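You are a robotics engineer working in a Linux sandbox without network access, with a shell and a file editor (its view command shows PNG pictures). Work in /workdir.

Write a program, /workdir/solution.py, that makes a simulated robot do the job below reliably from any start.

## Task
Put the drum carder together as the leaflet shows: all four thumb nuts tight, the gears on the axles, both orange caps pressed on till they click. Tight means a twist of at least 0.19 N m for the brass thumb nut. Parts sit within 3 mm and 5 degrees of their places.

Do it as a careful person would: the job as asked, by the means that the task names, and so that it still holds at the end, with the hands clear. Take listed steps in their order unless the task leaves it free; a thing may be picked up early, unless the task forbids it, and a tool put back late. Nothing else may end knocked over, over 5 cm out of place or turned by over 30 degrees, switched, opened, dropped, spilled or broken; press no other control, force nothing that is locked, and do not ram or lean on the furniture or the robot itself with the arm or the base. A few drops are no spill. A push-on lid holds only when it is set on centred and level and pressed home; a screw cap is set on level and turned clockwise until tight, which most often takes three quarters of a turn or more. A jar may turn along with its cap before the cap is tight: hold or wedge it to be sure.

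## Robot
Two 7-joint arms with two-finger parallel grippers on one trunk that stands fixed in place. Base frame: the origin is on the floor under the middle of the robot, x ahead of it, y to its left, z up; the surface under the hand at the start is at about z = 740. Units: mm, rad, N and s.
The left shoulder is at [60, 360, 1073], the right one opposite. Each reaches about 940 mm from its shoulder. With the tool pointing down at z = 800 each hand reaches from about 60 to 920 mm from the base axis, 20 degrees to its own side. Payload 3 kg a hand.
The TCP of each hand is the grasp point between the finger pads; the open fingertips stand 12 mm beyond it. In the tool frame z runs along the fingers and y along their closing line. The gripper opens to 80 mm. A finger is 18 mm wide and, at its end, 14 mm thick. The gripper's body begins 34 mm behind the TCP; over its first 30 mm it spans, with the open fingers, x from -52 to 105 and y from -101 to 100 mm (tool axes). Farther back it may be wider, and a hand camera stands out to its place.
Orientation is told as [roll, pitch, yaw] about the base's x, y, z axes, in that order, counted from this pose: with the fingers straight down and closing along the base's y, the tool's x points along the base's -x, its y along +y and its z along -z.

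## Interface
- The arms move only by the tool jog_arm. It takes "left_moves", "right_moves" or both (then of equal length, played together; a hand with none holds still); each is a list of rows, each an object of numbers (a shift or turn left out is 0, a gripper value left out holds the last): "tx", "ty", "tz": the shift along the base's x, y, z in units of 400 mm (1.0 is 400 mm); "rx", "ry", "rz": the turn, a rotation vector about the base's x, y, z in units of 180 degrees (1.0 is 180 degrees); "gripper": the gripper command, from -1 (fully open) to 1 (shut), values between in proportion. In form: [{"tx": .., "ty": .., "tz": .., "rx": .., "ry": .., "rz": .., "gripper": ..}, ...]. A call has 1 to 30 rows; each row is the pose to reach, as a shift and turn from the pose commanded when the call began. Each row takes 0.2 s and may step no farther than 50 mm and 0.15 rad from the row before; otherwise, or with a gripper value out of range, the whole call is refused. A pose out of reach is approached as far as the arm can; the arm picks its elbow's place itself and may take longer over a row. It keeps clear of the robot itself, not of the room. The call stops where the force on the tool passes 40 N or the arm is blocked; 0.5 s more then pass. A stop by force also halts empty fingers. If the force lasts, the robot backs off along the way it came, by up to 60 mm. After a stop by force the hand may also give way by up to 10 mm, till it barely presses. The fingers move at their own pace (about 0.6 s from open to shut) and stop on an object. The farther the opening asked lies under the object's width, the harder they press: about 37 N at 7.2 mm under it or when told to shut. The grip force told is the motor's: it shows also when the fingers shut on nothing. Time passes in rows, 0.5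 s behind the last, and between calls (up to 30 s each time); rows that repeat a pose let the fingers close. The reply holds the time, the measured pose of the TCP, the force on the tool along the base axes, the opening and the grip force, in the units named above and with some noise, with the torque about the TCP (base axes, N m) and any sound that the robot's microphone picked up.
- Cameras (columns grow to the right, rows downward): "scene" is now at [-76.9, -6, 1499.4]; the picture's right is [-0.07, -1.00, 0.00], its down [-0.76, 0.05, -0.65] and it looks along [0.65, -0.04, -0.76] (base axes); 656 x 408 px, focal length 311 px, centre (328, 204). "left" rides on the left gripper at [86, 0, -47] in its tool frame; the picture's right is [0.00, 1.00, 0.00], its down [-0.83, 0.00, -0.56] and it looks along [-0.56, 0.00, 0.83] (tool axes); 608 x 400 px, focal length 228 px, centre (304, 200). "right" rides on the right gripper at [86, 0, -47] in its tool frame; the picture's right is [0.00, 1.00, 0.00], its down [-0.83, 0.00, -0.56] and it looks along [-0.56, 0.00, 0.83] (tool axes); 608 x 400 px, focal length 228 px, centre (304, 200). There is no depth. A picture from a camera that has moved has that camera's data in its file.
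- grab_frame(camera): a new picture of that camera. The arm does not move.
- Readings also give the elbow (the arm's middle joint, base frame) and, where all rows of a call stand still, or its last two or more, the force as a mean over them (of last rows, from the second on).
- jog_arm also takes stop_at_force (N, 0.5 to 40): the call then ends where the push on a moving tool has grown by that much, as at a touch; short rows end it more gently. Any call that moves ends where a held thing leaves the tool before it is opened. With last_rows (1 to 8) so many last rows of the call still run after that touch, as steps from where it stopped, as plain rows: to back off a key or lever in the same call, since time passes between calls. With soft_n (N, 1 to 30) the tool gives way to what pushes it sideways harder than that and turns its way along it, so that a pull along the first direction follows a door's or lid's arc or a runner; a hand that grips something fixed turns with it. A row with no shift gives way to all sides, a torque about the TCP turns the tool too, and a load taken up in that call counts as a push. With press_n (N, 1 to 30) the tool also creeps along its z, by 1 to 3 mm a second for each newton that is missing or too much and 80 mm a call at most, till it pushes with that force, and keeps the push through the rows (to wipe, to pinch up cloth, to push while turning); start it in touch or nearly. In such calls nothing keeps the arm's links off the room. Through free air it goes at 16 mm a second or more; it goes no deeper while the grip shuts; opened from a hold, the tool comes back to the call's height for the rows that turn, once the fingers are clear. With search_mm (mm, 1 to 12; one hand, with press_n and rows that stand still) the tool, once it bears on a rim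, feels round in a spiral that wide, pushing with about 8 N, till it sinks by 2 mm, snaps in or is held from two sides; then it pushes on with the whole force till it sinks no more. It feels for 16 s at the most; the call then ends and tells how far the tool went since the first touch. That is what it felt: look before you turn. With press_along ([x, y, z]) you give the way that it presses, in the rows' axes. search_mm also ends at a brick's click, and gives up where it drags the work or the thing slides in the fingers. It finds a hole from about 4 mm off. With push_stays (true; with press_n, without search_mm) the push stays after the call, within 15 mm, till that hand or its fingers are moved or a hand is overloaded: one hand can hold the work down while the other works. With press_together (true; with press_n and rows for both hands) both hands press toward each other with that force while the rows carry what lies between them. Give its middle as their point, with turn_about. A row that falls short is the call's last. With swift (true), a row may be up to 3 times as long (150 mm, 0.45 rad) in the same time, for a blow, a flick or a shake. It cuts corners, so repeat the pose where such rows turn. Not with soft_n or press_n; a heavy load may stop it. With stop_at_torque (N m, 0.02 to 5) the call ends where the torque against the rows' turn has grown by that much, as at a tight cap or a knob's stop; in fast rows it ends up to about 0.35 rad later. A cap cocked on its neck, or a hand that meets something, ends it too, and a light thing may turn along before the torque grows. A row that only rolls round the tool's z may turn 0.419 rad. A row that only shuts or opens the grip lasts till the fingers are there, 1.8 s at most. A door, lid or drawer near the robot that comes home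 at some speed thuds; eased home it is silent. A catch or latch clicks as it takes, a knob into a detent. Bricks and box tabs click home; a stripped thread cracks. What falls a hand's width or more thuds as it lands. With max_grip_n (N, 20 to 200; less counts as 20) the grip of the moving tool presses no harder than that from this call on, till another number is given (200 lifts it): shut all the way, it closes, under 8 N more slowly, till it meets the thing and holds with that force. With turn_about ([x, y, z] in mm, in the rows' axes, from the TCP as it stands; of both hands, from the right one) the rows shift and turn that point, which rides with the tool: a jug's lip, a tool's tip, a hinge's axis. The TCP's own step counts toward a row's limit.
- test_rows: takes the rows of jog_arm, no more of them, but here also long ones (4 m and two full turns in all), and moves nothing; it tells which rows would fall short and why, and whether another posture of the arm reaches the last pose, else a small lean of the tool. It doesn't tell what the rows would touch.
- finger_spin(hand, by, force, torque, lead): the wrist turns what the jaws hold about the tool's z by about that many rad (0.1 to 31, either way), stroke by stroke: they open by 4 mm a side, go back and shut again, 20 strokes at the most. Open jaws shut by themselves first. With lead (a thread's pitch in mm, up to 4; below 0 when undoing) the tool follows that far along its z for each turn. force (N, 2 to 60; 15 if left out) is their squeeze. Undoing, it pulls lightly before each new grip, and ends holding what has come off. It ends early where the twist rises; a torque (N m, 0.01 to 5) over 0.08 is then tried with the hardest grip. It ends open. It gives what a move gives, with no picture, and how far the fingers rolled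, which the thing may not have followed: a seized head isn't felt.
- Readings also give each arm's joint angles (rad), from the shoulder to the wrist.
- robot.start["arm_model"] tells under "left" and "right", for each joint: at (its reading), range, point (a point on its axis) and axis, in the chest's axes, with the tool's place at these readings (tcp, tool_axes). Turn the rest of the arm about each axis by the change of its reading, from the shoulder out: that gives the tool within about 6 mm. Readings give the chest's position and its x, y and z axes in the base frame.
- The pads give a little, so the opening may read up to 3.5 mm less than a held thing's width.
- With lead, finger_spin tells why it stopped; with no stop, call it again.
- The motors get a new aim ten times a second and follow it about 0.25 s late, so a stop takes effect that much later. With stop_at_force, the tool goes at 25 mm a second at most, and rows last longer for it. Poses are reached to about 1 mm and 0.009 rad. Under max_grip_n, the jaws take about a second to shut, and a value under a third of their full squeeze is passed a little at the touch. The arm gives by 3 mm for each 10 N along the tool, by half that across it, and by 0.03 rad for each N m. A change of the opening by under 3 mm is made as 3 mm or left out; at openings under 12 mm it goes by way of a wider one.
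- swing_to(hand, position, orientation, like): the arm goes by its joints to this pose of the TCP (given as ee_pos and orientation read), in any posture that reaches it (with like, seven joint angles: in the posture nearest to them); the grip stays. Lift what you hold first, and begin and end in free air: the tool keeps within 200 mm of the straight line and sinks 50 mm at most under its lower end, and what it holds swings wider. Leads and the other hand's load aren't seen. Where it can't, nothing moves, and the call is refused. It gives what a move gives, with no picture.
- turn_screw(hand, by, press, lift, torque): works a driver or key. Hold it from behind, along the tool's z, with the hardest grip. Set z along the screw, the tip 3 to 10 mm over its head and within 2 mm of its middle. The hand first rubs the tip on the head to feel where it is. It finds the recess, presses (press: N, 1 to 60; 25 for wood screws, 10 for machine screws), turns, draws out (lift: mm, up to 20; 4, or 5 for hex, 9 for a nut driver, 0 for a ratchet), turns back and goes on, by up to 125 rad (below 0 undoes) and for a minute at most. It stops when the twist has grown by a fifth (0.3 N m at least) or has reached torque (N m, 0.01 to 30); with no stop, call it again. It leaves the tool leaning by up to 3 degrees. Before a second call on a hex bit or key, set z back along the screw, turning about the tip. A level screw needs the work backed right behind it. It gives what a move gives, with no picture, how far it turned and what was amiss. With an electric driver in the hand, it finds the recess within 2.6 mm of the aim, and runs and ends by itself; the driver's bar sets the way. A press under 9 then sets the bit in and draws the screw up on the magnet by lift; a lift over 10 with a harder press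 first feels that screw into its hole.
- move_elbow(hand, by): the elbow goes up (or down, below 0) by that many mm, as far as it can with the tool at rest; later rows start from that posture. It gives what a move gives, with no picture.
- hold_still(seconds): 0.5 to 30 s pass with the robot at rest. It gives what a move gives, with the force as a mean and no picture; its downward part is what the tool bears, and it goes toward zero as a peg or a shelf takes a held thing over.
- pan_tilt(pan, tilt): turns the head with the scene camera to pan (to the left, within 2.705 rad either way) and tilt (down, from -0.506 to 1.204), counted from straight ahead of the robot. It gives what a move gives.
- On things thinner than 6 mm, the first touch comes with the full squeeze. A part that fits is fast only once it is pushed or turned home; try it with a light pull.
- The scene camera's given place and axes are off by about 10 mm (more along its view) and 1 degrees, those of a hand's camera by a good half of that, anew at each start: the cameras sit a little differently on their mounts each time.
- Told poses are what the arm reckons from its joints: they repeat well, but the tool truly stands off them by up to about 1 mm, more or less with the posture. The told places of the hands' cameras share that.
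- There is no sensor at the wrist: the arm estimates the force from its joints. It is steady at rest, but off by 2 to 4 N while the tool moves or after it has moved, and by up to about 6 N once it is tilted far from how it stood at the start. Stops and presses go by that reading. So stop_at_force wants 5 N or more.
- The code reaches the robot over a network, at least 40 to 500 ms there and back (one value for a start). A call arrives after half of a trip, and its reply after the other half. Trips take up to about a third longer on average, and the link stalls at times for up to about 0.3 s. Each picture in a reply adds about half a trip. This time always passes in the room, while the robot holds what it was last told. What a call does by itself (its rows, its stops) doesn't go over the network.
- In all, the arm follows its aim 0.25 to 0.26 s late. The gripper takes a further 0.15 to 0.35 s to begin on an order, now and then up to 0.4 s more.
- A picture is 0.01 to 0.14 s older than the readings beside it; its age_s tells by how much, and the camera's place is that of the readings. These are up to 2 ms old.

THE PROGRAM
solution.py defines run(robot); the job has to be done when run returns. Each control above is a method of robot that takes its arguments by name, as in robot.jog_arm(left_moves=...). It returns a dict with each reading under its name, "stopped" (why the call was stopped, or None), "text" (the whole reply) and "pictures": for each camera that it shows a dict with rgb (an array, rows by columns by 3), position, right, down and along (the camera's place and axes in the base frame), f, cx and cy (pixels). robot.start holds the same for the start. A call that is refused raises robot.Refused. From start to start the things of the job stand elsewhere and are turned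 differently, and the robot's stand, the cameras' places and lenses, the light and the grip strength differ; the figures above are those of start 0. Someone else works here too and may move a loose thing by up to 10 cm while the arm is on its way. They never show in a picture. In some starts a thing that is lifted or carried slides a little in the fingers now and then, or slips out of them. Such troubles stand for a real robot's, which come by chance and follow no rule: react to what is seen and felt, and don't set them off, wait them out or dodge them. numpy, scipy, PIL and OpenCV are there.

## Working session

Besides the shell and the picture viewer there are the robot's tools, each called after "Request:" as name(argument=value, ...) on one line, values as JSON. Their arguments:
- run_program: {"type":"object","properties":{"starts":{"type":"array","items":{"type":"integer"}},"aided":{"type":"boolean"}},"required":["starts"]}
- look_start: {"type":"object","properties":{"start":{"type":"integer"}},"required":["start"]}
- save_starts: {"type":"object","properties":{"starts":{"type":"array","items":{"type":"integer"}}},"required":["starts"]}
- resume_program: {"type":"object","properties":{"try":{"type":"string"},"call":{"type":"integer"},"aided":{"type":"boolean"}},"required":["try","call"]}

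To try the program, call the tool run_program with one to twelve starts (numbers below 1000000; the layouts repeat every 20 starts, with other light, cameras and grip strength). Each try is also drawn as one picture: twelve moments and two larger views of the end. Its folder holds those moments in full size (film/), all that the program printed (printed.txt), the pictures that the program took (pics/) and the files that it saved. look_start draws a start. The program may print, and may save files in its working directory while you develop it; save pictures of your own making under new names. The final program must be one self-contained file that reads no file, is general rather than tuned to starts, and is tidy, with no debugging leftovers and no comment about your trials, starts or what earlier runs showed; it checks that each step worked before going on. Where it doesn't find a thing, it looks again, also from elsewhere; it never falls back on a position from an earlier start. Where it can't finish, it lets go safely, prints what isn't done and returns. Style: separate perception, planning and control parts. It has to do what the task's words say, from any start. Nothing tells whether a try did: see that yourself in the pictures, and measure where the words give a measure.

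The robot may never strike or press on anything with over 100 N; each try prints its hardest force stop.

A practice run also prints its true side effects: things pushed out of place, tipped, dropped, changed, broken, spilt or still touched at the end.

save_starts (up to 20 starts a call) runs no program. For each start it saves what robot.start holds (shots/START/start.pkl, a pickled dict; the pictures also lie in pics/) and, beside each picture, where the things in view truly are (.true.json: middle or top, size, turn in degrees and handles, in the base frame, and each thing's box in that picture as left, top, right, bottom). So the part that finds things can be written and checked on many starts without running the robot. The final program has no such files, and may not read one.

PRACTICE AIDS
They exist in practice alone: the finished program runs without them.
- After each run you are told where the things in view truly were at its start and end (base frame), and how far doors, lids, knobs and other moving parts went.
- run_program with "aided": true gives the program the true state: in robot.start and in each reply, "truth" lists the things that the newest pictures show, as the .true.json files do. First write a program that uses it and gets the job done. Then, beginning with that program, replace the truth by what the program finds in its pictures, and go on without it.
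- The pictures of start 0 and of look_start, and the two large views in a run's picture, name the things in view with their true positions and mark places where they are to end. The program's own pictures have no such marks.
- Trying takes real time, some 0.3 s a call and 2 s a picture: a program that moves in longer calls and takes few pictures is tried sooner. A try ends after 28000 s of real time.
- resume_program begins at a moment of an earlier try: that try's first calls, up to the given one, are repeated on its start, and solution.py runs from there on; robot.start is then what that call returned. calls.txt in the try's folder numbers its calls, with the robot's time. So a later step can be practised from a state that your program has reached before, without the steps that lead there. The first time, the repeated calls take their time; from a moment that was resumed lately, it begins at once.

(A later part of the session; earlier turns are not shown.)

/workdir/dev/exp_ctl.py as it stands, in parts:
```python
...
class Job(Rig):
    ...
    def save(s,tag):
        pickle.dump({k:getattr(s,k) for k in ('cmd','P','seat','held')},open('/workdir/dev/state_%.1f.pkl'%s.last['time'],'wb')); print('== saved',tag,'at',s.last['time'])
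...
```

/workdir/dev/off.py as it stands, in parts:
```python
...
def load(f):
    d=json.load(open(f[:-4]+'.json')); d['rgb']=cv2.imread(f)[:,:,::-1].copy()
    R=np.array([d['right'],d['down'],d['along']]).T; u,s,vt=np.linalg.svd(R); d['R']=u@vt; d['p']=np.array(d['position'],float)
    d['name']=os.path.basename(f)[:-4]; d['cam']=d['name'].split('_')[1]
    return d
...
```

```bash
cd /workdir; cat dev/src/b_models.py
```

```text
# =====================================================================================
# The kit and the hand. The carder's frame lies on top of the base, amid the four studs:
# x runs from the chute to the brush, y from the front to the back, z up. Every part is
# described as it stands in the finished carder, about an origin of its own.
# =====================================================================================

UP, DOWN, FRONT = (0, 0, 1), (0, 0, -1), (0, -1, 0)
SIDES = (-1, 1)
STUD_X, STUD_Y, STUD_TOP = 76.0, 34.0, 102.0
PIN_X, PIN_Y, PIN_TOP = -102.0, 12.0, 12.0
SMALL_AXLE_X, LARGE_AXLE_X, AXLE_Z, AXLE_TIP = -51.0, 18.0, 56.5, -90.5
BOARD_THICKNESS = 7.0


def holes(places, half_height, radius=3.2):
    return [Mark.circle((x, y, s * half_height), (0, 0, s), radius) for x, y in places for s in SIDES]


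def base_shape():
    solids = [Box((-122, 122), (-52, 52), (-14.5, 0), "wood")]
    solids += [Rod(2, 2.9, (0, STUD_TOP), (sx * STUD_X, sy * STUD_Y, 0), ends=(1,)) for sx in SIDES for sy in SIDES]
    solids += [Rod(2, 2.9, (0, PIN_TOP), (PIN_X, s * PIN_Y, 0), ends=(1,)) for s in SIDES]
    label = Mark.line([(x, -52, z) for x, z in ((-36, -14), (36, -14), (36, -3.5), (-36, -3.5), (-36, -14))], -EY)
    return Shape(solids, [label], bulk=[Box((-115, 115), (-45, 45), (-20, -14.5))], step=5.0)


def wall_shape():
    marks, notches = holes([(-STUD_X, 0), (STUD_X, 0)], 31), []
    for x, s in itertools.product((SMALL_AXLE_X, LARGE_AXLE_X), SIDES):
        notches.append(Box((x - 5.4, x + 5.4), (-8, 8), (20.5, 32)))
        marks.append(Mark.line([(x + s * 5.4, -7, 31), (x + s * 5.4, 7, 31)], UP))
        marks.append(Mark.line([(x + a, s * 7, z) for a, z in ((-11.5, 31), (-11.5, 12), (11.5, 12), (11.5, 31))], s * EY))
    return Shape([Box((-88, 88), (-7, 7), (-31, 31), "walnut")], marks, notches)


def rail_shape():
    return Shape([Box((-88, 88), (-7, 7), (-7, 7), "green")], holes([(-STUD_X, 0), (STUD_X, 0)], 7))


def cross_bar_shape(colour, blade):
    return Shape([Box((-7, 7), (-44, 44), (-5, 5), colour), blade], holes([(0, -STUD_Y), (0, STUD_Y)], 5))


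def chute_shape():
    return Shape([Box((-14, 14), (-22, 22), (0, 32.5), "wood"), Box((-20, 38), (-25, 25), (32.5, 34), "steel")]
                 + [Box((-20, 20), (s * 23.5, s * 25), (34, 44), "steel") for s in SIDES], step=3.0)


def drum_shape(radius, colour):
    """radius is that of the wooden core. Cloth and wire teeth lie around it."""
    return Shape([Rod(1, radius + 1.3, (-22, 22), colour=colour), Rod(1, radius, (-24.1, 24.1), colour="wood"),
                  Rod(1, 8, (-25.3, 25.3), outlined=False),
                  Rod(1, 4.7, (AXLE_TIP + 0.5, -25.3), ends=(-1,)), Rod(1, 4.7, (25.3, 42), ends=(1,))],
                 bulk=[Rod(1, radius + 6, (-25, 25))], step=3.0)


def gear_shape(radius, colour, crank=()):
    solids = [Rod(1, radius, (-5.1, 5.1), colour=colour)]
    solids += [Rod(1, 10.8, (s * 5, s * 17.7), colour=colour, ends=(s,)) for s in SIDES]
    return Shape(solids + list(crank), [Mark.circle((0, s * 17.7, 0), s * EY, 5) for s in SIDES], step=3.0)


def crank_solids():
    return [Box((-6, 6), (-17.7, -12.5), (-45.5, -8), "black"),
            Rod(1, 6.7, (-47.5, -17.7), (0, 0, -39.2), "wood", ends=(-1,))]


def nut_shape():
    return Shape([Rod(2, 12.5, (-2.3, 7), colour="brass"), Rod(2, 7, (-7, -2.3), colour="brass", ends=(-1,))],
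                 holes([(0, 0)], 7, 2.7), step=2.5)


def cap_shape():
    return Shape([Rod(1, 8.3, (-6.8, 8), colour="orange", ends=(1,)), Rod(1, 7.2, (-8, -6.8), colour="orange", ends=(-1,))],
                 [Mark.circle((0, 8, 0), EY, 5.2)], step=2.0)


def cradle(x, y, half_width, near, far, height):
    return [Box((x - half_width, x + half_width), (y + s * near, y + s * far), (0, height)) for s in SIDES]


# The kit's board, the racks on it and the leaflet that leans behind them, about the middle of the board's top.
BOARD = Shape([Box((-299.5, 299.5), (-274.5, 274.5), (-BOARD_THICKNESS, 0))], step=15.0, grain=600.0)
RACKS = Shape([Box((-286, -203), (-42, 28), (0, 13))]
              + cradle(-156.3, -6.5, 29, 41, 49.5, 7) + cradle(-151, -198, 44.5, 14, 22, 7)
              + cradle(231.5, 35, 13, 29, 37, 53) + cradle(261, -149, 13, 29, 37, 33)
              + cradle(71, -198, 19, 7.3, 13.2, 53.5) + cradle(171, -198, 19, 7.3, 13.2, 53.5))
LEAFLET = Shape([Box((-218, 222), (0, 315), (-80, 0))], grain=600.0)
LEAFLET_ON_BOARD = shift(0, 100, 0) @ turn(EX, 60)
TABLE = Shape([Box((-900, 900), (-900, 900), (-200, -BOARD_THICKNESS))], grain=1800.0)


@dataclass(eq=False)
class Kind:
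    """What is known of a part before it is seen."""
    name: str
    shape: Shape
    seats: list = ()            # its places in the carder
    racks: list = ()            # its poses on the board, if it has a rack
    pinches: list = ()          # where it can be held: point, closing axis, width and how much less well
    odd_pinches: list = ()      # further ones, good only for setting it right when it lies awry
    stances: list = ()          # its own directions that can point down when it is set on the bare board
    entry: float = 0.0          # how far from its seat it first meets the studs, the walls or the axle
    way: tuple = UP             # the side from which it goes on
    early: float = 0.0          # how far short of its seat it may be let go
    thread: float = 0.0         # how far from its seat it has to be screwed on
    axis: np.ndarray = None     # the axis about which it looks and fits the same
    twins: list = ()            # other ways round in which it looks the same
    turns: list = ()            # other ways round in which it fits
    leanings: tuple = ()        # degrees by which it may lean on a step

    def resting_poses(self):
        sides = self.shape.resting_sides() + [tipped(lean) for lean in self.leanings]
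        if self.axis is not None:
            sides = {round(float(side @ self.axis) * 8): side for side in sides}.values()
        return [self.standing(side) for side in sides]

    def standing(self, side):
        """The pose in which the part stands on the plane z = 0 with one of its own directions down."""
        T = aligned(np.eye(4), np.array(side, float), DOWN)
        return moved(T, -EZ * apply(T, self.shape.points)[:, 2].min())

    def spun(self, T):
        """Poses that come to the same as T."""
        if self.axis is None:
            return [T]
        level = np.cross(EZ, T[:3, :3] @ self.axis)
        T = aligned(T, EX, np.sign(level @ T[:3, 0] + 1e-9) * level) if np.linalg.norm(level) > 0.02 else T
        return [T @ turn(self.axis, degrees) for degrees in range(0, 360, 10)]

    def nearest(self, T, reference):
        """Of the poses that look the same as T, the one that is turned least from the reference."""
        poses = [T @ twin for twin in [np.eye(4), *self.twins]]
        if self.axis is not None:
            poses = [pose(P[:3, 3], aligned(reference, self.axis, P[:3, :3] @ self.axis)[:3, :3]) for P in poses]
        return min(poses, key=lambda P: gap(P, reference)[1])

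    def alike(self, A, B, mm=7, degrees=15):
        """Whether two poses come to nearly the same for this part."""
        return gap(A, B)[0] < mm and gap(A, self.nearest(B, A))[1] < degrees


def tipped(degrees):
    """A stance in which a part is let go tilted about its x, to topple the rest of the way by itself."""
    return apply(turn(EX, degrees), DOWN)


HALF_TURNS = [turn(axis, 180) for axis in (EX, EY, EZ)]
BAR_PINCHES = [((0, s * 36, 0), EX, 14, 0) for s in SIDES]
AXLE_PINCHES = [((0, y, 0), EX, 9.4, 0) for y in (-55, 36)]

BASE = Kind("base", base_shape(), racks=[shift(19.5, 0, 20)])
WALL = Kind("side wall", wall_shape(), [(0, s * STUD_Y, 31) for s in SIDES],
            racks=[shift(x, -7.5, 34) @ turn(EZ, 90) for x in (-221.5, -267.5)],
            pinches=[((x, 0, 21), EY, 14, abs(x) / 60) for x in (0, -25, 40)],
            odd_pinches=([((x, s * 2.5, 0), EZ, 62, 0) for x in (-66, -25, 40, 66) for s in SIDES]
                         + [((s * 64, 0, 20), EY, 14, 0) for s in SIDES]),
            stances=[DOWN, EX, -EX], entry=STUD_TOP)
CHUTE = Kind("feed chute", chute_shape(), [(PIN_X, 0, 0)],
             pinches=[((x, 0, 39), EY, 50, (x + 8) / 30) for x in (-8, 0, 8)],
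             odd_pinches=[((0, 0, z), EY, 44, 0) for z in (8, 20)] + [((0, s * 14, 8), EX, 28, 0) for s in SIDES],
             stances=[DOWN, unit((-32.5, 0, -6))], entry=PIN_TOP)
SMALL_DRUM = Kind("small drum", drum_shape(14.1, "blue"), [(SMALL_AXLE_X, 0, AXLE_Z)], racks=[shift(261, -149, 30)],
                  pinches=[((0, 0, 0), EX, 40.2, 0)], odd_pinches=AXLE_PINCHES, entry=27, axis=EY)
LARGE_DRUM = Kind("large drum", drum_shape(40.1, "red"), [(LARGE_AXLE_X, 0, AXLE_Z)], racks=[shift(231.5, 35, 50)],
                  pinches=[((0, 0, 25), EY, 50, 0)], odd_pinches=AXLE_PINCHES, entry=53, axis=EY)
RAIL = Kind("bearing rail", rail_shape(), [(0, s * STUD_Y, 69) for s in SIDES],
            racks=[shift(x, -7.5, 14) @ turn(EZ, 90) for x in (-136.3, -176.3)],
            pinches=[((s * 36, 0, 3), EY, 14, 0) for s in SIDES],
            odd_pinches=([((x, s * 2.5, 0), EZ, 14, 0) for x in (-64, 64) for s in SIDES]
                         + [((x, 0, 2.5), EY, 14, 0) for x in (-78, -64, 0, 64, 78)]),
            stances=[DOWN, EX, -EX], entry=40, early=16, twins=HALF_TURNS, turns=[turn(EZ, 180)])
GUARD = Kind("drum guard", cross_bar_shape("red", Box((7, 28), (-25, 25), (-5, 0), "red")), [(-STUD_X, 0, 81)],
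             racks=[shift(-186, -198.5, 12)], pinches=BAR_PINCHES, odd_pinches=[((21, 0, -2.5), EY, 50, 0)],
             stances=[DOWN, -EX], entry=26, early=4)
BRUSH = Kind("brush bar", cross_bar_shape("wood", Box((-14, -7), (-23, 23), (-4, 3), "black")), [(STUD_X, 0, 81)],
             racks=[shift(-118, -198.5, 12)], pinches=BAR_PINCHES,
             odd_pinches=[((x, s * 34, 0), EZ, 10, 0) for x in (-2.5, 2.5) for s in SIDES],
             stances=[DOWN, EY, -EY], entry=26, early=4)
NUT = Kind("thumb nut", nut_shape(), [(sx * STUD_X, sy * STUD_Y, 93) for sx in SIDES for sy in SIDES],
           pinches=[((0, 0, 2.3), EX, 25, 0)], odd_pinches=[((0, 0, z), EX, 25, 0) for z in (0, 4.5)],
           stances=[DOWN, tipped(20), tipped(90), tipped(105), UP], entry=16, thread=7, axis=EZ, leanings=(22, 50))
BLACK_GEAR = Kind("crank gear", gear_shape(23.6, "black", crank_solids()), [(LARGE_AXLE_X, -59, AXLE_Z)],
                  racks=[shift(171, -198, 52.3)],
                  pinches=[((0, 0, 0), apply(turn(EY, degrees), EX), 47.2, 0) for degrees in range(0, 180, 12)],
                  entry=49, way=FRONT, turns=[turn(EY, degrees) for degrees in range(12, 360, 12)])
WHITE_GEAR = Kind("white gear", gear_shape(44.8, "white"), [(SMALL_AXLE_X, -59, AXLE_Z)], racks=[shift(71, -198, 52.3)],
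                  pinches=[((0, 0, 34), EY, 10.2, 0)], odd_pinches=[((0, s * 13, 0), EX, 21.6, 0) for s in SIDES],
                  stances=[DOWN], entry=49, way=FRONT, early=26, axis=EY, twins=[turn(EZ, 180)], turns=[turn(EZ, 180)])
CAP = Kind("axle cap", cap_shape(), [(x, -85.5, AXLE_Z) for x in (SMALL_AXLE_X, LARGE_AXLE_X)],
           racks=[shift(x, -124.5, 8.3) for x in (-164.8, -214.8)],
           pinches=[((0, y, 0), EX, 16.6, -y / 20) for y in (-1, -4)], odd_pinches=[((0, 3, 0), EX, 16.6, 0)],
           stances=[DOWN, tipped(-25), tipped(25)], entry=13, way=FRONT, axis=EY)
STEPS = [WALL, CHUTE, SMALL_DRUM, LARGE_DRUM, RAIL, GUARD, BRUSH, NUT, BLACK_GEAR, WHITE_GEAR, CAP]


@functools.lru_cache(None)
def finger_shape(width):
    """Both fingers in the tool frame."""
    solids = []
    for s, inner in itertools.product(SIDES, [width / 2]):
        solids += [Box((-9, 9), (s * inner, s * (inner + 14)), (-6, 12)),
                   Box((-9.5, 9.5), (s * (inner + 7), s * (inner + 20)), (-14, -6)),
                   Box((-10, 10), (s * (inner + 11), s * (inner + 25)), (-22, -14)),
                   Box((-10.5, 10.5), (s * (inner + 8), s * (inner + 26)), (-34, -22))]
    return Shape(solids)


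def pad_outline(width):
    """The edges of the finger pads that the hand's camera sees, in the tool frame."""
    marks = []
    for s in SIDES:
        for normal, *ends in ((EX, (8.9, 2, 10.25), (8.9, 12, 10.25)), (EX, (8.9, 9.3, 9.2), (8.9, 9.3, -4.2)),
                              (EX, (8.9, 14.33, 8.2), (8.9, 14.33, -4.2)), (-EZ, (8.9, 7.97, -5.25), (-7.7, 7.97, -5.25)),
                              (-EZ, (-7.73, 2, -5.25), (-7.73, 7.5, -5.25))):
            marks.append(Mark.line([(x, s * (width / 2 + y), z) for x, y, z in ends], normal, 1.0))
    return Shape([Box((-1, 1), (-1, 1), (-40, -38), outlined=False)], marks)


PALM = Shape([Box((-21, 21), (-101, 101), (-50, -34)), Box((-26, 26), (-102, 102), (-75, -50)),
              Box((-32, 32), (-102, 102), (-104, -75)), Box((-52, -26), (-18, 18), (-82, -45)),
              Box((77, 108), (-18, 18), (-84, -48)), Box((26, 77), (-17, 17), (-110, -60)),
              Rod(2, 48, (-150, -104)), Rod(2, 85, (-260, -150))], grain=25.0)
```

```bash
cd /workdir; cat dev/src/e_scene.py
```

```text
# =====================================================================================
# Perception: what stands where
# =====================================================================================

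TABLE_Z = 740.0
WORK_AREA = np.array([[220.0, -520.0], [900.0, 560.0]])
SURE, CERTAIN = 0.5, 0.68
SMALL = 22.0


@dataclass(eq=False)
class Part:
    kind: Kind
    pose: np.ndarray = None     # in the base frame; None while it is lost or held
    seat: tuple = None          # its place in the carder, once it is on
    last_seen: np.ndarray = None


def squared(T):
    """The pose with the axis that stands most nearly upright set quite upright."""
    k = np.argmax(np.abs(T[2, :3]))
    return aligned(T, np.eye(3)[k], np.sign(T[2, k]) * EZ)


def nearest_views(views, shape, T, most=8):
    points = apply(T, shape.points[thinned(len(shape.points), 40)])
    showing = [view for view in views if view.shows(points).mean() > 0.2]
    return sorted(showing, key=lambda view: np.linalg.norm(view.eye - points.mean(0)))[:most]


def unlike(kind, matches, most):
    """The poses of the best matches, leaving out each that is like a better one."""
    chosen = []
    for _, T in sorted(matches, key=lambda match: -match[0]):
        if len(chosen) < most and not any(kind.alike(T, other) for other in chosen):
            chosen.append(T)
    return chosen


class Scene:
    """The board, the carder as far as it is built, and the loose parts."""

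    def __init__(self):
        self.board, self.base, self.assembly = None, Part(BASE), BASE.shape
        self.parts = [Part(kind) for kind in STEPS for _ in kind.seats]

    @property
    def carder(self):
        return self.base.pose

    @property
    def mounted(self):
        return [part for part in self.parts if part.seat]

    def loose(self, kind):
        return [part for part in self.parts if part.kind is kind and not part.seat]

    def free_seats(self, kind):
        return [seat for seat in kind.seats if not any(part.kind is kind and part.seat == seat for part in self.parts)]

    def mount(self, part, seat):
        part.seat = seat
        part.pose = self.carder @ shift(*seat)
        self.assembly = Shape.joined([(BASE.shape, np.zeros(3))] + [(p.kind.shape, np.array(p.seat)) for p in self.mounted])

    def half_on(self, part):
        """The free seat on which a loose part has made a start and how far out it stands, or None."""
        kind = part.kind
        for seat in self.free_seats(kind) if part.pose is not None and not part.seat else ():
            out = (apply(inverse(self.carder), part.pose[:3, 3]) - seat) @ kind.way
            there = self.carder @ pose(seat + out * np.array(kind.way))
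            if (-2.3 if kind.thread else -4) < out < kind.entry - 2 and any(kind.alike(there @ T, part.pose, 4, 10) for T in [np.eye(4), *kind.turns]):
                return seat, out
        return None

    def move_carder(self, T):
        for part in [part for part in self.parts if part.seat or self.half_on(part)]:
            part.pose = T @ inverse(self.carder) @ part.pose
        self.base.pose = T

    def fixtures(self):
        return [(BOARD, self.board), (TABLE, self.board), (LEAFLET, self.board @ LEAFLET_ON_BOARD), (RACKS, self.board)]

    def things(self, *without):
        """Shapes and poses of the parts. To leave out the base is to leave out the whole carder."""
        without = list(without) + (self.mounted if self.base in without else [])
        return [(p.kind.shape, p.pose) for p in [self.base] + self.parts if p.pose is not None and p not in without]

    def screens(self, *without):
        """All that can hide a thing from a camera."""
        return self.things(*without) + self.fixtures()

    def hovering(self, part, T):
        """How far a part at this pose is from all that could bear it. Below 0 it lies inside something."""
        return min(shape.distance(apply(inverse(P) @ T, part.kind.shape.points)).min() for shape, P in self.screens(part))

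    def ground_under(self, shape, T):
        """The height of the board if the shape lies wholly over it, else that of the table."""
        over_board = BOARD.distance(apply(inverse(self.board) @ T, shape.points) * [1, 1, 0] - EZ) < 0
        return self.board[2, 3] - (0 if over_board.all() else BOARD_THICKNESS)

    def on_even_ground(self, shape, T):
        """Whether there is no rack and no edge of the board under the shape."""
        points = apply(inverse(self.board) @ T, shape.points) * [1, 1, 0]
        over_board = BOARD.distance(points - EZ) < 0
        return over_board.all() == over_board.any() and RACKS.distance(points + EZ).min() > 0

    def rate(self, shape, fit, views, others):
        """How far a fit can be trusted: right ones come near 1, wrong ones stay under SURE."""
        if fit.count < 25:
            return 0.0
        return fit.score * min(1.0, 0.4 + 1.2 * colour_match(shape, fit.pose, views, others))

    def settle(self, part, start, views, slack=(6, 6, 3, 12, 12, 10)):
        """The pose near start at which a loose part fits the pictures best, and its rating."""
        shape, others = part.kind.shape, self.screens(part)
        views = nearest_views(views, shape, start)
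        fit = fit_edges(shape, start, views, self.things(part), slack, (6, 4, 2))
        rating, level = self.rate(shape, fit, views, others), squared(fit.pose)
        tilt = gap(level, fit.pose)[1]
        if tilt < 15:
            flat = fit_edges(shape, level, views, others, (3, 3, 1, 0.1, 0.1, 5), (3, 2))
            flat_rating = self.rate(shape, flat, views, others)
            lies_flat = tilt < (12 if self.on_even_ground(shape, fit.pose) and part.kind.leanings else 4)
            if lies_flat or flat_rating > rating - 0.06 and self.on_even_ground(shape, fit.pose):
                fit, rating = flat, flat_rating
        return fit.pose, rating - 0.03 * np.clip(self.hovering(part, fit.pose) - 3, 0, 5)

    def best_stance(self, part, found, views):
        """A small part looks much the same in several stances, so all are tried at the place where it was found.

        It counts against a stance if the part would hover in it, or lie inside what bears it."""
        kind, shape, (T, _) = part.kind, part.kind.shape, found
        if shape.radius > SMALL:
            return found
        views, ground, starts = nearest_views(views, shape, T), self.ground_under(shape, T), []
        for rest, yaw in itertools.product(kind.resting_poses(), range(0, 360, 24)):
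            start = shift(*T[:2, 3], ground) @ turn(EZ, yaw) @ rest
            starts.append((0, start if T[2, 3] < start[2, 3] + 9 else pose(T[:3, 3], start[:3, :3])))

        def merit(fit):
            unborne = min(self.hovering(part, fit[0]), apply(fit[0], shape.points)[:, 2].min() - ground)
            right_way_round = 0.2 * bore_match(fit[0], views) + 0.06 * kind.alike(fit[0], T) if kind is CAP else 0
            return fit[1] + right_way_round + 0.03 * kind.alike(fit[0], T) - 0.06 * np.clip(abs(unborne) - 1.5, 0, 4)

        best = max([found] + [self.settle(part, P, views, (4, 4, 2, 6, 6, 12)) for P in unlike(kind, starts, len(starts))], key=merit)
        end_for_end = pose(shape.solids[0].centre) @ turn(EX, 180) @ pose(-shape.solids[0].centre)
        return max([best, self.settle(part, best[0] @ end_for_end, views, (4, 4, 2, 6, 6, 12))], key=merit)

    def volume(self, part, shape, views, area, heights):
        return Volume(views, np.r_[area[0] - shape.radius, min(heights)], np.r_[area[1] + shape.radius, max(heights)],
                      {solid.colour for solid in shape.solids} - {None}, self.things(part))

    def guesses(self, part, shape, rests, views, area, most):
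        """Likely poses of a shape in an area, out of the given poses of rest."""
        volume = self.volume(part, shape, views, area, np.concatenate([apply(rest, shape.points)[:, 2] for rest in rests]))
        return unlike(part.kind, [match for rest in rests for match in volume.matches(shape, rest, most)], most)

    def likely_poses(self, part, views, area, most):
        """Poses in which a part may lie flat on the table or the board, in a rack or in a seat."""
        kind, top = part.kind, self.board[2, 3]
        rests = [moved(rest, EZ * ground) for rest in kind.resting_poses() for ground in (top - BOARD_THICKNESS, top)]
        rests += [pose(EZ * (top + rack[2, 3])) for rack in kind.racks[:1]]
        seats = [self.carder @ shift(*seat) for seat in self.free_seats(kind) if self.mounted]
        return self.guesses(part, kind.shape, rests, views, area, most) + seats

    def odd_poses(self, part, views, area):
        """Poses in which a part may lie tilted, or on top of other things."""
        shape, ground = part.kind.shape, self.board[2, 3] - BOARD_THICKNESS
        matches = self.volume(part, shape, views, area, (ground, ground + 150)).tumbles(shape, ground)
        flips = [shift(*shape.centre) @ flip @ shift(*-shape.centre) for flip in HALF_TURNS]
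        poses = [(-k, T @ flip) for k, T in enumerate(unlike(part.kind, matches, 8)) for flip in [np.eye(4)] + flips]
        return unlike(part.kind, poses, 24)

    def is_vacant(self, kind, T):
        """Whether nothing is in the middle of a part at this pose, unless it is the stud or the axle of a free seat."""
        astride = self.mounted and any(np.linalg.norm(np.cross(apply(inverse(self.carder), T[:3, 3]) - seat, kind.way)) < 3
                                       for seat in self.free_seats(kind))
        others = self.things(self.base) if astride else self.things()
        return all(shape.distance(apply(inverse(P) @ T, kind.shape.centre)) > 2 for shape, P in others)

    def search(self, parts, views, area=WORK_AREA, least=SURE, thorough=False):
        """Looks for lost parts of one kind all over an area. Sets the poses of those that are found."""
        first, kind, lost = parts[0], parts[0].kind, list(parts)
        fits = [self.settle(first, T, views) for T in self.likely_poses(first, views, area, 6 + 6 * len(parts))]
        if thorough:
            fits += [self.settle(first, T, views) for T in self.odd_poses(first, views, area)]
        for T, rating in sorted(fits, key=lambda fit: -fit[1]):
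            if lost and rating > least and self.is_vacant(kind, T):
                part = lost.pop()
                part.pose = kind.nearest(self.best_stance(part, (T, rating), views)[0], self.board)
        return not lost

    def find_board(self, views):
        """Finds the board by way of a part in its rack, and confirms it by the board's own outline."""
        for kind in (GUARD, BASE, LARGE_DRUM, WHITE_GEAR):
            part, rack = Part(kind), kind.racks[0]
            rest = shift(z=TABLE_Z + BOARD_THICKNESS + rack[2, 3])
            for guess in self.guesses(part, kind.shape, [rest], views, WORK_AREA, 3):
                anchor = fit_edges(kind.shape, guess, views, slack=(6, 6, 6, 0.1, 0.1, 10), reaches=(6, 4, 2))
                fit = fit_edges(BOARD, anchor.pose @ inverse(rack), views, slack=(8, 8, 2, 0.02, 0.02, 2), reaches=(10, 6, 3, 2))
                if anchor.score > SURE and fit.score > SURE:
                    self.board = fit.pose
                    return True
        return False

    def take_stock(self, views):
        """Finds the parts that are still lost, in their racks or elsewhere. Returns whether all are known."""
        kinds = {kind: [p for p in [self.base] + self.parts if p.kind is kind and p.pose is None] for kind in [BASE] + STEPS}
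        racked = [(part, self.board @ rack) for kind, parts in kinds.items() for part, rack in zip(parts, kind.racks)
                  if len(parts) == len(kind.racks)]
        for part, T in racked:
            part.pose = T
        for part, T in racked:
            found, rating = self.settle(part, T, views, (3, 3, 1, 0.1, 0.1, 2))
            part.pose = found if rating > SURE else None
        lost = [[part for part in parts if part.pose is None] for parts in kinds.values()]
        return all([self.search(parts, views) for parts in lost if parts])

    def follow_carder(self, views):
        """Measures the carder's pose anew, and searches about if it was moved. Returns whether it is known."""
        others = self.screens(self.base)

        def best_fit(starts):
            levelled = [shift(*T[:2, 3], self.board[2, 3] + BASE.racks[0][2, 3]) @ turn(EZ, heading(T[:3, 0])) for T in starts]
            return max((fit_edges(self.assembly, T, views, others, (6, 6, 1, 0.1, 0.1, 4), (6, 3, 2)) for T in levelled),
                       key=lambda fit: fit.score * (fit.count > 100))

        fit = best_fit([self.carder])
        if fit.score < CERTAIN:
            area = self.carder[:2, 3] + np.array([[-130], [130]])
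            fit = best_fit([fit.pose] + self.guesses(self.base, self.assembly, [shift(z=self.carder[2, 3])], views, area, 5))
        if fit.score > SURE and fit.count > 100:
            self.move_carder(fit.pose)
        return fit.score > SURE and fit.count > 100

    def axle_shift(self, seat, views):
        """How far beside a seat the tip of its axle lies, as a drum has some play in its bearings."""
        axle = np.array([seat[0], 0, AXLE_Z])
        parts = [part for part in self.mounted if part.seat[::2] == seat[::2]]
        shape = Shape.joined([(part.kind.shape, part.seat - axle) for part in parts])
        fit = fit_edges(shape, self.carder @ pose(axle), views, self.screens(*parts), (0.7, 1.5, 0.3, 0.05, 0.01, 0.7),
                        (3, 2), axes=self.carder[:3, :3])
        return apply(inverse(self.carder) @ fit.pose, AXLE_TIP * EY)[0] - seat[0] if fit.score > SURE else 0.0

    def trace(self, part, starts, views):
        """The pose, near one of the starts on the way to its seat, at which a part fits best, and its rating."""
        shape, way, others = part.kind.shape, np.abs(part.kind.way), self.screens(part)
        slack = np.r_[1.2 + 3 * way, 1.5 + 20 * way * (part.kind is BLACK_GEAR)]
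        fits = [fit_edges(shape, T, views, others, slack, (4, 3, 2), axes=self.carder[:3, :3]) for T in starts]
        return max(((fit.pose, self.rate(shape, fit, views, others)) for fit in fits), key=lambda found: found[1])

    def follow(self, part, views):
        """Measures a loose part's pose anew, and searches about if it was moved. Returns whether it is known."""
        before = part.pose
        found, rating = (self.trace(part, [before], views) if self.half_on(part)
                         else self.best_stance(part, self.settle(part, before, views), views))
        part.pose, part.last_seen = None, before[:3, 3]
        if rating < CERTAIN:
            self.search([part], views, before[:2, 3] + np.array([[-130], [130]]), max(SURE, rating + 0.08))
        if part.pose is not None or rating > SURE:
            part.pose = part.kind.nearest(found if part.pose is None else part.pose, before)
        return part.pose is not None


def slide_in_hand(kind, expected, earlier, views):
    """How a held part has slid since an earlier picture, as a motion in the tool frame, or None if it has not.

    Between the pads a part can only sink and pivot. It has slid if each pose fits its own pictures clearly better."""
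    down = unit(sum(-view.tool[2, :3] * [1, 0, 1] for view in [earlier] + views))
    axes, pinch, sway = np.column_stack([np.cross(EY, down), EY, down]), 5 * EZ, min(2.5, kind.shape.radius / 12)
    earlier, views = [earlier.from_hand()], [view.from_hand() for view in views]

    def fitted(start, pictures, across=0.01, along=0.01, degrees=0.01, reaches=(2,)):
        fit = fit_edges(kind.shape, start, pictures, slack=(across, 0.05, along, 0.05, degrees, 0.05),
                        reaches=reaches, axes=axes, pivot=pinch)
        return Fit(fit.pose, fit.score * (fit.count >= 15 * len(pictures)), fit.count, fit.spread)

    then = fitted(expected, earlier, 1, 1, 1.5, (4, 2))
    now, unmoved = fitted(then.pose, views, 0.4, 2, sway, (4, 3, 2)), fitted(then.pose, views)
    for depths, pivots in (((0, 2, 4, 6, 9, 12), range(-15, 16, 5)), ((0, 4, 8), range(-90, 91, 9))):
        if now.score < max(SURE, then.score - 0.1):
            slides = {(depth, degrees): pose(pinch + depth * down) @ turn(EY, degrees) @ pose(-pinch)
                      for depth in depths for degrees in pivots}
            fits = {size: fitted(slide @ then.pose, views[-1:], 0.4, 2, sway, (3, 2)) for size, slide in slides.items()}
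            best = max(fits, key=lambda size: fits[size].score - 0.004 * size[0] - 0.012 * abs(size[1]) ** 0.7 / sway)
            now = max(now, fitted(fits[best].pose, views, 0.2, 2, sway), key=lambda fit: fit.score)
    gain, loss = now.score - unmoved.score, then.score - fitted(now.pose, earlier).score
    slid = now.score > SURE and gain > 0.1 and gain + loss > 0.25
    return kind.nearest(now.pose, then.pose) @ inverse(then.pose) if slid else None
```

```bash
cd /workdir; ls runs/037_start501/film | head -30; ls runs/037_start501/pics | tail -3; diff dev/src_035/b_models.py dev/src/b_models.py; ls shots | head -3; python3 -c "
import json
d=json.load(open('shots/0/pics/000_scene.true.json')) if __import__('os').path.exists('shots/0/pics/000_scene.true.json') else None
print(str(d)[:1500])"
```

```text
00_0s.png
01_48s.png
02_112s.png
03_191s.png
04_277s.png
05_448s.png
06_618s.png
07_895s.png
08_1048s.png
09_1292s.png
10_1518s.png
11_1804s.png
997_left.png
999_left.json
999_left.png
76c76,77
<     return Shape([Rod(1, 8.3, (-8, 8), colour="orange")], [Mark.circle((0, 8, 0), EY, 5.3)], step=2.0)
---
>     return Shape([Rod(1, 8.3, (-6.8, 8), colour="orange", ends=(1,)), Rod(1, 7.2, (-8, -6.8), colour="orange", ends=(-1,))],
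>                  [Mark.circle((0, 8, 0), EY, 5.2)], step=2.0)
0
1
10
{'time_s': 0.0, 'things': [{'name': 'carder side wall', 'centre': [727.0, 132.0, 781.0], 'size': [176.0, 14.0, 62.0], 'yaw': -18.0, 'tilt': 0, 'foot_top_z': [750.0, 811.0], 'box': [266, 140, 291, 187]}, {'name': 'green bearing rail', 'centre': [698.0, 46.0, 761.0], 'size': [176.0, 14.0, 14.0], 'yaw': -18.0, 'tilt': 0, 'foot_top_z': [754.0, 768.0], 'box': [294, 154, 315, 192]}, {'name': 'carder side wall', 'centre': [712.0, 88.0, 781.0], 'size': [176.0, 14.0, 62.0], 'yaw': -18.0, 'tilt': 0, 'foot_top_z': [750.0, 811.0], 'box': [280, 142, 303, 190]}, {'name': 'green bearing rail', 'centre': [686.0, 8.0, 761.0], 'size': [176.0, 14.0, 14.0], 'yaw': -18.0, 'tilt': 0, 'foot_top_z': [754.0, 768.0], 'box': [306, 156, 325, 195]}, {'name': 'carder feed chute', 'centre': [541.0, 177.0, 769.0], 'size': [58.0, 50.0, 44.0], 'yaw': -108.0, 'tilt': 0, 'foot_top_z': [747.0, 791.0], 'box': [247, 195, 273, 217]}, {'name': 'large carding drum', 'centre': [589.0, -349.0, 797.0], 'size': [93.0, 93.0, 133.0], 'yaw': -108.0, 'tilt': 90, 'foot_top_z': [746.0, 848.0], 'box': [415, 165, 446, 202]}, {'name': 'small carding drum', 'centre': [405.0, -320.0, 777.0], 'size': [41.0, 41.0, 133.0], 'yaw': -108.0, 'tilt': 90, 'foot_top_z': [754.0, 800.0], 'box': [426, 219, 443, 259]}, {'name': 'packer brush bar', 'centre': [500.0, 52.0, 759.0], 'size': [21.0, 88.0, 10.0], 'yaw': -108.0, 'tilt': 0, 'foot_top_z': [754.0, 764.0], 'box': [296, 207, 310, 232]}, {'name': 'red drum guard', 'centre': [516.0, 104.0, 759
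```

View /workdir/runs/037_start513/film.png

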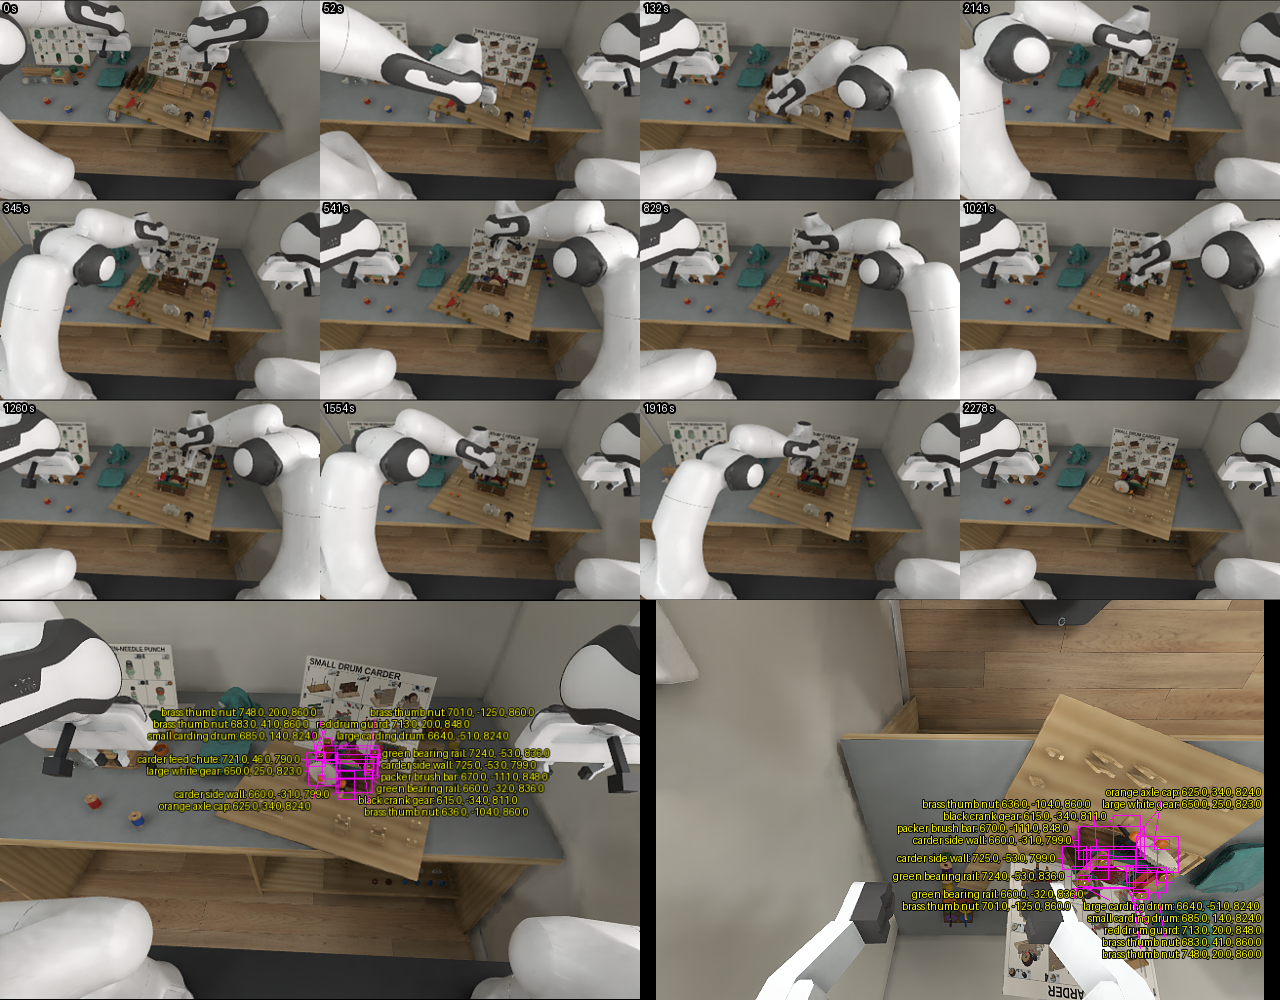

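```bash
cd /workdir; python3 -c "
from PIL import Image
rs=['035_start400','035_start404','035_start406','037_start501','037_start514','037_start515']
out=Image.new('RGB',(1280,3*280))
for i,r in enumerate(rs):
    im=Image.open(f'runs/{r}/film.png').crop((0,660,640,940)); out.paste(im,((i%2)*640,(i//2)*280))
out.resize((1920,1260),Image.LANCZOS).save('pics/a.png')"
```

```text
(no output)
```

View /workdir/pics/a.png

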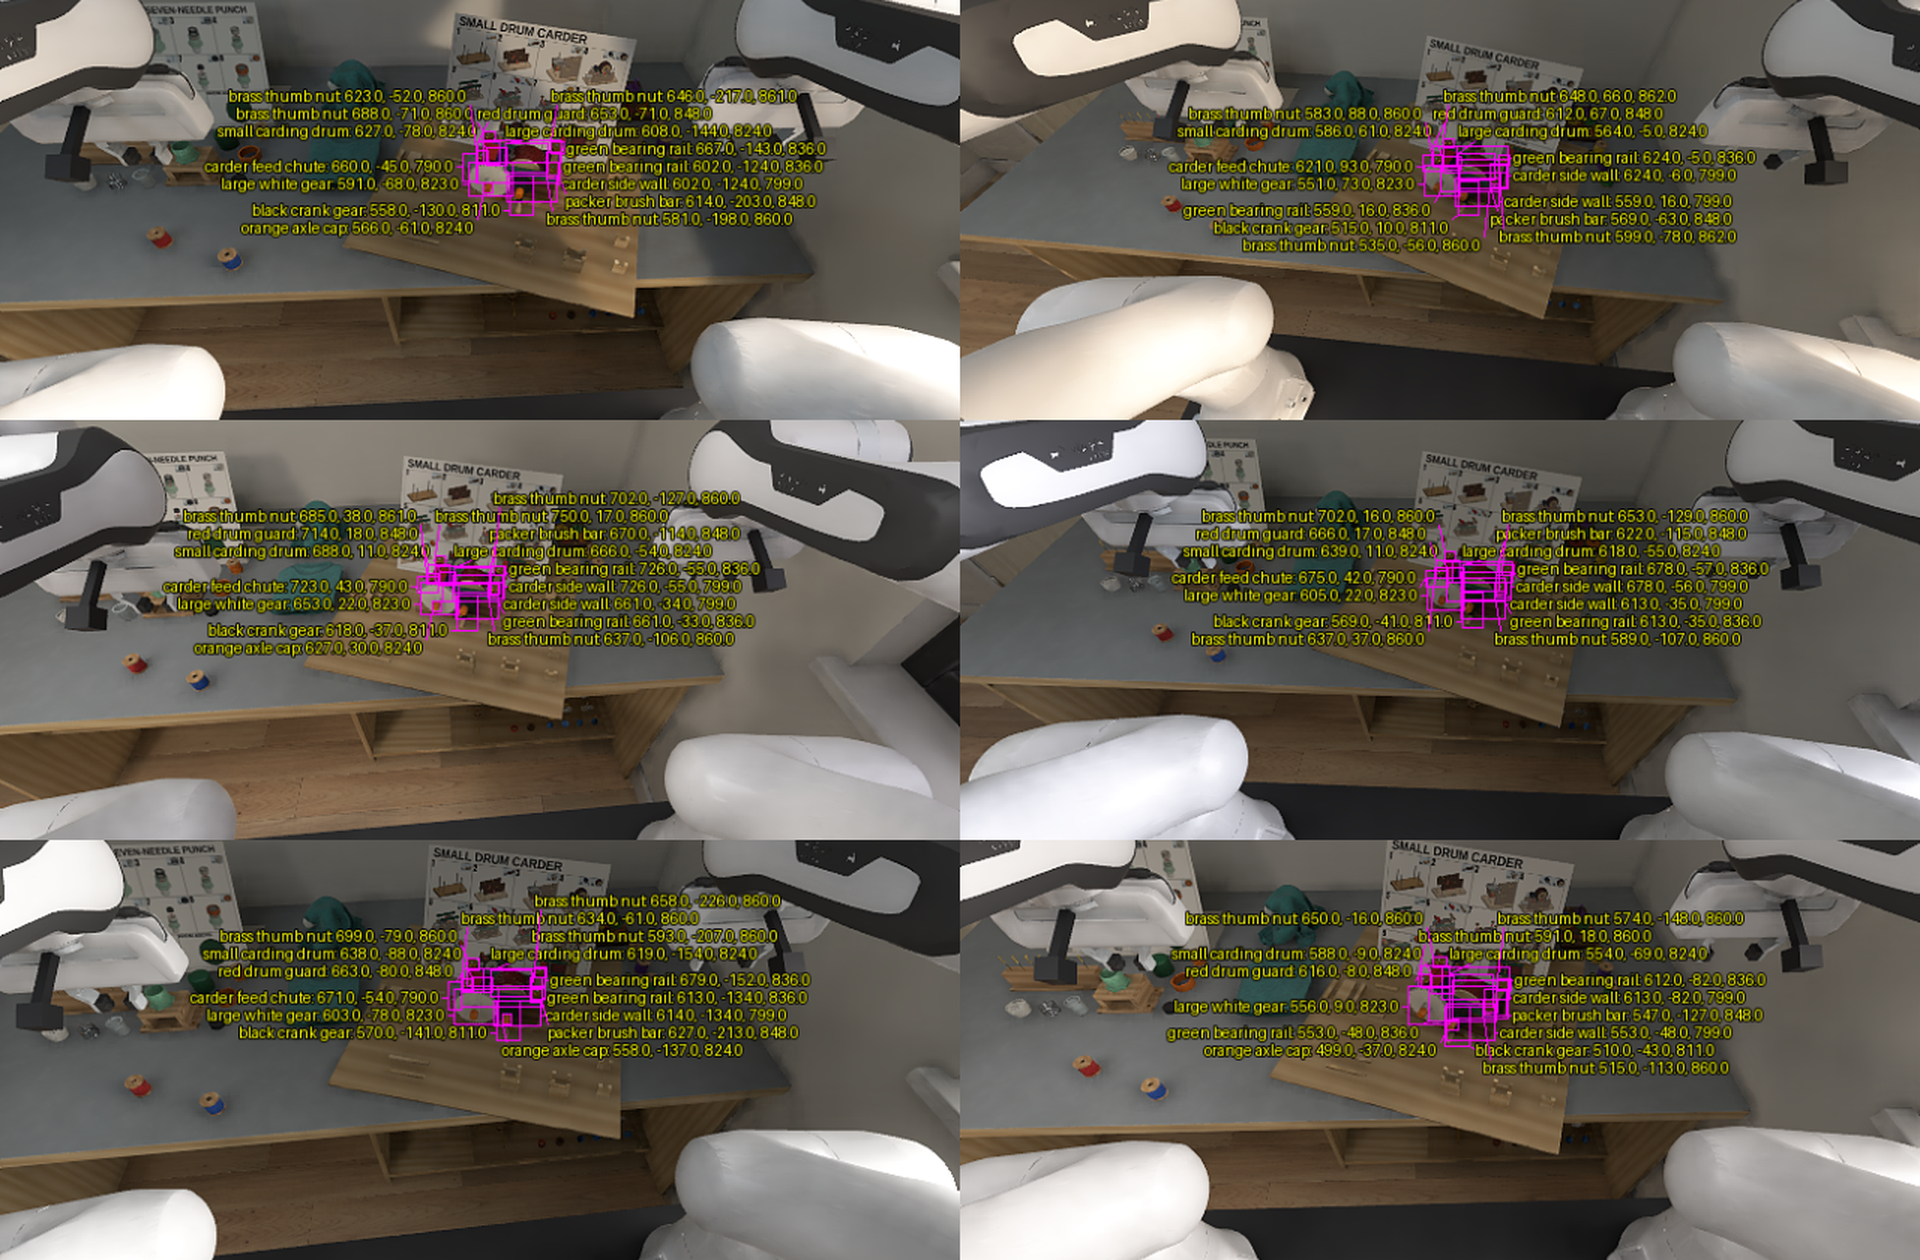

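```bash
cd /workdir; for r in 509 511 515; do echo "=== $r"; grep -n -E "STROKE|REGRIP|missed|SCREW" runs/037_start$r/log.txt | sed -e 's/  */ /g' -e 's/\[ /[/g' | cut -c1-210 | head -16; done
```

```text
=== 509
219: 782.4 #493 SCREW (-76.0, -34.0, 93)
223: 799.4 #502 STROKE off [-1.9 -0.2 -1.3] F [-4.2 -1. 0. ] w 25.4 [0.74, 0.62, -0.22, 1.71, 0.18, 0.84, 1.19]
224: 806.5 #504 STROKE off [-1.4 -0.7 -1.4] F [-3.7 -2.4 1.8] w 24.8 [0.74, 0.62, -0.22, 1.71, 0.17, 0.84, 1.2]
245: 985.7 #583 SCREW (76.0, -34.0, 93)
251: 1010.2 #595 STROKE off [-2.6 -1.6 -0.5] F [-7.6 -5.7 4.3] w 24.8 [0.53, 0.34, -0.15, 2.17, 0.08, 0.65, -0.49]
252: 1017.1 #597 STROKE off [-1.9 -0.9 -0.6] F [-6.3 -5.3 2.9] w 25.4 [0.49, 0.34, -0.11, 2.17, 0.06, 0.64, -0.48]
253: 1024.0 #599 STROKE off [-2.7 -1.4 -0.3] F [-7.7 -5.4 4.1] w 24.8 [0.46, 0.34, -0.08, 2.17, 0.04, 0.65, -0.46]
254: 1038.0 #603 STROKE off [-2.4 -1. -0.8] F [-4.6 -4. 2.9] w 25.4 [0.42, 0.34, -0.04, 2.17, 0.02, 0.64, -0.44]
255: 1045.0 #605 STROKE off [-2.4 -1.4 -0.5] F [-8.6 -4. 2.6] w 24.8 [0.4, 0.34, -0.02, 2.17, 0.01, 0.65, -0.43]
256: 1051.9 #607 STROKE off [-1.6 0.2 -0.3] F [-3.3 -1.9 2.4] w 25.0 [0.4, 0.34, -0.02, 2.17, 0.0, 0.64, -0.43]
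257: 1058.5 #609 STROKE off [-2.2 -0.9 -0.6] F [-4.6 -6.2 2.5] w 25.4 [0.39, 0.34, -0.01, 2.17, 0.0, 0.64, -0.43]
258: 1065.4 #611 STROKE off [-2.7 -0.8 -0.9] F [-7.6 -3.1 5.2] w 24.8 [0.39, 0.34, -0.01, 2.17, 0.0, 0.64, -0.43]
259: 1072.3 #613 STROKE off [-2.3 -0.5 -0.5] F [-5.5 -3.7 3. ] w 25.4 [0.38, 0.34, 0.0, 2.17, -0.0, 0.64, -0.43]
260: 1079.2 #615 STROKE off [-1.7 0. -0.8] F [-5.4 -2.6 2.1] w 24.8 [0.38, 0.34, 0.0, 2.17, -0.0, 0.63, -0.43]
261: 1086.6 #617 STROKE off [-1.8 -0.5 -1.1] F [-4.5 -3.4 2.4] w 25.2 [0.37, 0.34, 0.01, 2.17, 0.0, 0.63, -0.43]
262: 1106.7 #623 STROKE off [-2.3 -0.7 -1. ] F [-4.5 -3.7 3.4] w 25.4 [0.36, 0.35, 0.02, 2.17, -0.02, 0.64, -0.41]
=== 511
191: 689.0 #453 SCREW (76.0, -34.0, 93)
216: 907.9 #549 SCREW (-76.0, -34.0, 93)
235: 1208.8 #655 SCREW (-76.0, -34.0, 93)
262: 1324.8 #719 SCREW (-76.0, 34.0, 93)
285: 1537.0 #812 SCREW (76.0, 34.0, 93)
291: 1562.3 #824 STROKE off [0.3 -1.8 -0.6] F [-1.3 -4.2 -0.4] w 25.0 [0.61, 0.57, -0.18, 1.79, 0.13, 0.79, 1.12]
292: 1575.8 #828 STROKE off [0.6 -1.8 -0.3] F [3.3 -4.7 1. ] w 25.5 [0.6, 0.56, -0.17, 1.8, 0.12, 0.79, 1.13]
293: 1582.5 #830 STROKE off [0.3 -1.7 -0.1] F [-1.1 -4.9 0.7] w 24.8 [0.58, 0.56, -0.15, 1.79, 0.1, 0.79, 1.14]
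294: 1589.5 #832 STROKE off [0.5 -1.7 -0.2] F [-0.7 -6.1 2.4] w 25.2 [0.56, 0.56, -0.13, 1.79, 0.09, 0.79, 1.14]
295: 1596.3 #834 STROKE off [0.1 -1.7 -0.3] F [-0.5 -3.5 1.2] w 25.2 [0.55, 0.56, -0.12, 1.8, 0.09, 0.78, 1.15]
296: 1603.0 #836 STROKE off [0.5 -1.7 -0.2] F [-1.4 -6.3 1.8] w 24.8 [0.54, 0.57, -0.11, 1.79, 0.08, 0.79, 1.15]
297: 1630.1 #844 STROKE off [0.4 -1.5 -0.5] F [-0.8 -4.3 0.6] w 25.2 [0.52, 0.57, -0.09, 1.8, 0.06, 0.78, 1.16]
298: 1643.2 #848 STROKE off [0.4 -1.6 -0.7] F [-1. -5.3 1.5] w 25.5 [0.52, 0.57, -0.08, 1.79, 0.06, 0.78, 1.16]
299: 1661.9 #853 REGRIP off [-0.1 1.4 0.9] F [-0.1 3. 1.1] w 0.0 [0.12, 0.6, 0.36, 1.78, -0.28, 0.8, -1.05] int angles: [0.12, 0.602, 0.363, 1.785, -0.281, 0.803, -1.047]
305: 1661.9 #853 !! SETBACK in stroke : the fingers missed the nut
307: 1666.1 #856 SCREW (76.0, 34.0, 93)
=== 515
241: 932.4 #553 SCREW (-76.0, -34.0, 93)
272: 1216.0 #669 SCREW (-76.0, 34.0, 93)
297: 1442.0 #765 SCREW (76.0, -34.0, 93)
327: 1750.6 #888 SCREW (76.0, 34.0, 93)
333: 1776.4 #900 STROKE off [-0.3 -1.8 -0.8] F [-2.8 -5.6 1.3] w 24.6 [0.55, 0.4, -0.15, 2.06, 0.1, 0.69, 1.1]
334: 1783.1 #902 STROKE off [0.1 -2.1 -0.7] F [-3.7 -5.7 0.5] w 25.1 [0.53, 0.4, -0.13, 2.06, 0.08, 0.68, 1.11]
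335: 1790.2 #904 STROKE off [-0.1 -1.7 -0.7] F [-2.5 -5.9 1.8] w 25.3 [0.51, 0.4, -0.11, 2.06, 0.07, 0.68, 1.12]
336: 1796.9 #906 STROKE off [-0.4 -1.5 -0.2] F [-2.3 -4.7 1.6] w 24.6 [0.5, 0.4, -0.1, 2.06, 0.06, 0.69, 1.12]
337: 1803.2 #908 STROKE off [0.2 -1.8 -0.2] F [-2.1 -5.5 1.5] w 25.3 [0.49, 0.4, -0.09, 2.06, 0.06, 0.68, 1.13]
338: 1810.3 #910 STROKE off [0.2 -1.6 -0.3] F [-2.8 -5.7 1.6] w 25.0 [0.48, 0.4, -0.08, 2.06, 0.05, 0.69, 1.13]
339: 1817.0 #912 STROKE off [0.3 -1.8 -1. ] F [-2.9 -5.7 1.5] w 24.8 [0.48, 0.4, -0.07, 2.06, 0.04, 0.68, 1.14]
340: 1824.1 #914 STROKE off [0.1 -1.7 -0.3] F [-4.1 -6.5 1.2] w 25.3 [0.47, 0.4, -0.06, 2.06, 0.04, 0.68, 1.14]
341: 1830.8 #916 STROKE off [0.2 -1.6 -0.8] F [-1.2 -5.9 2.2] w 24.6 [0.46, 0.4, -0.06, 2.06, 0.04, 0.68, 1.14]
342: 1837.7 #918 STROKE off [0.4 -2.1 -0.9] F [3.1 -4.3 0.2] w 25.3 [0.46, 0.41, -0.06, 2.06, 0.04, 0.68, 1.14]
343: 1844.2 #920 STROKE off [-0.3 -1.5 -0.7] F [-1.8 -2.4 1.3] w 25.1 [0.45, 0.41, -0.05, 2.06, 0.04, 0.68, 1.13]
344: 1851.1 #922 STROKE off [0.3 -1.9 -0.8] F [-3. -2.7 2.2] w 24.6 [0.45, 0.41, -0.05, 2.06, 0.04, 0.67, 1.13]
```

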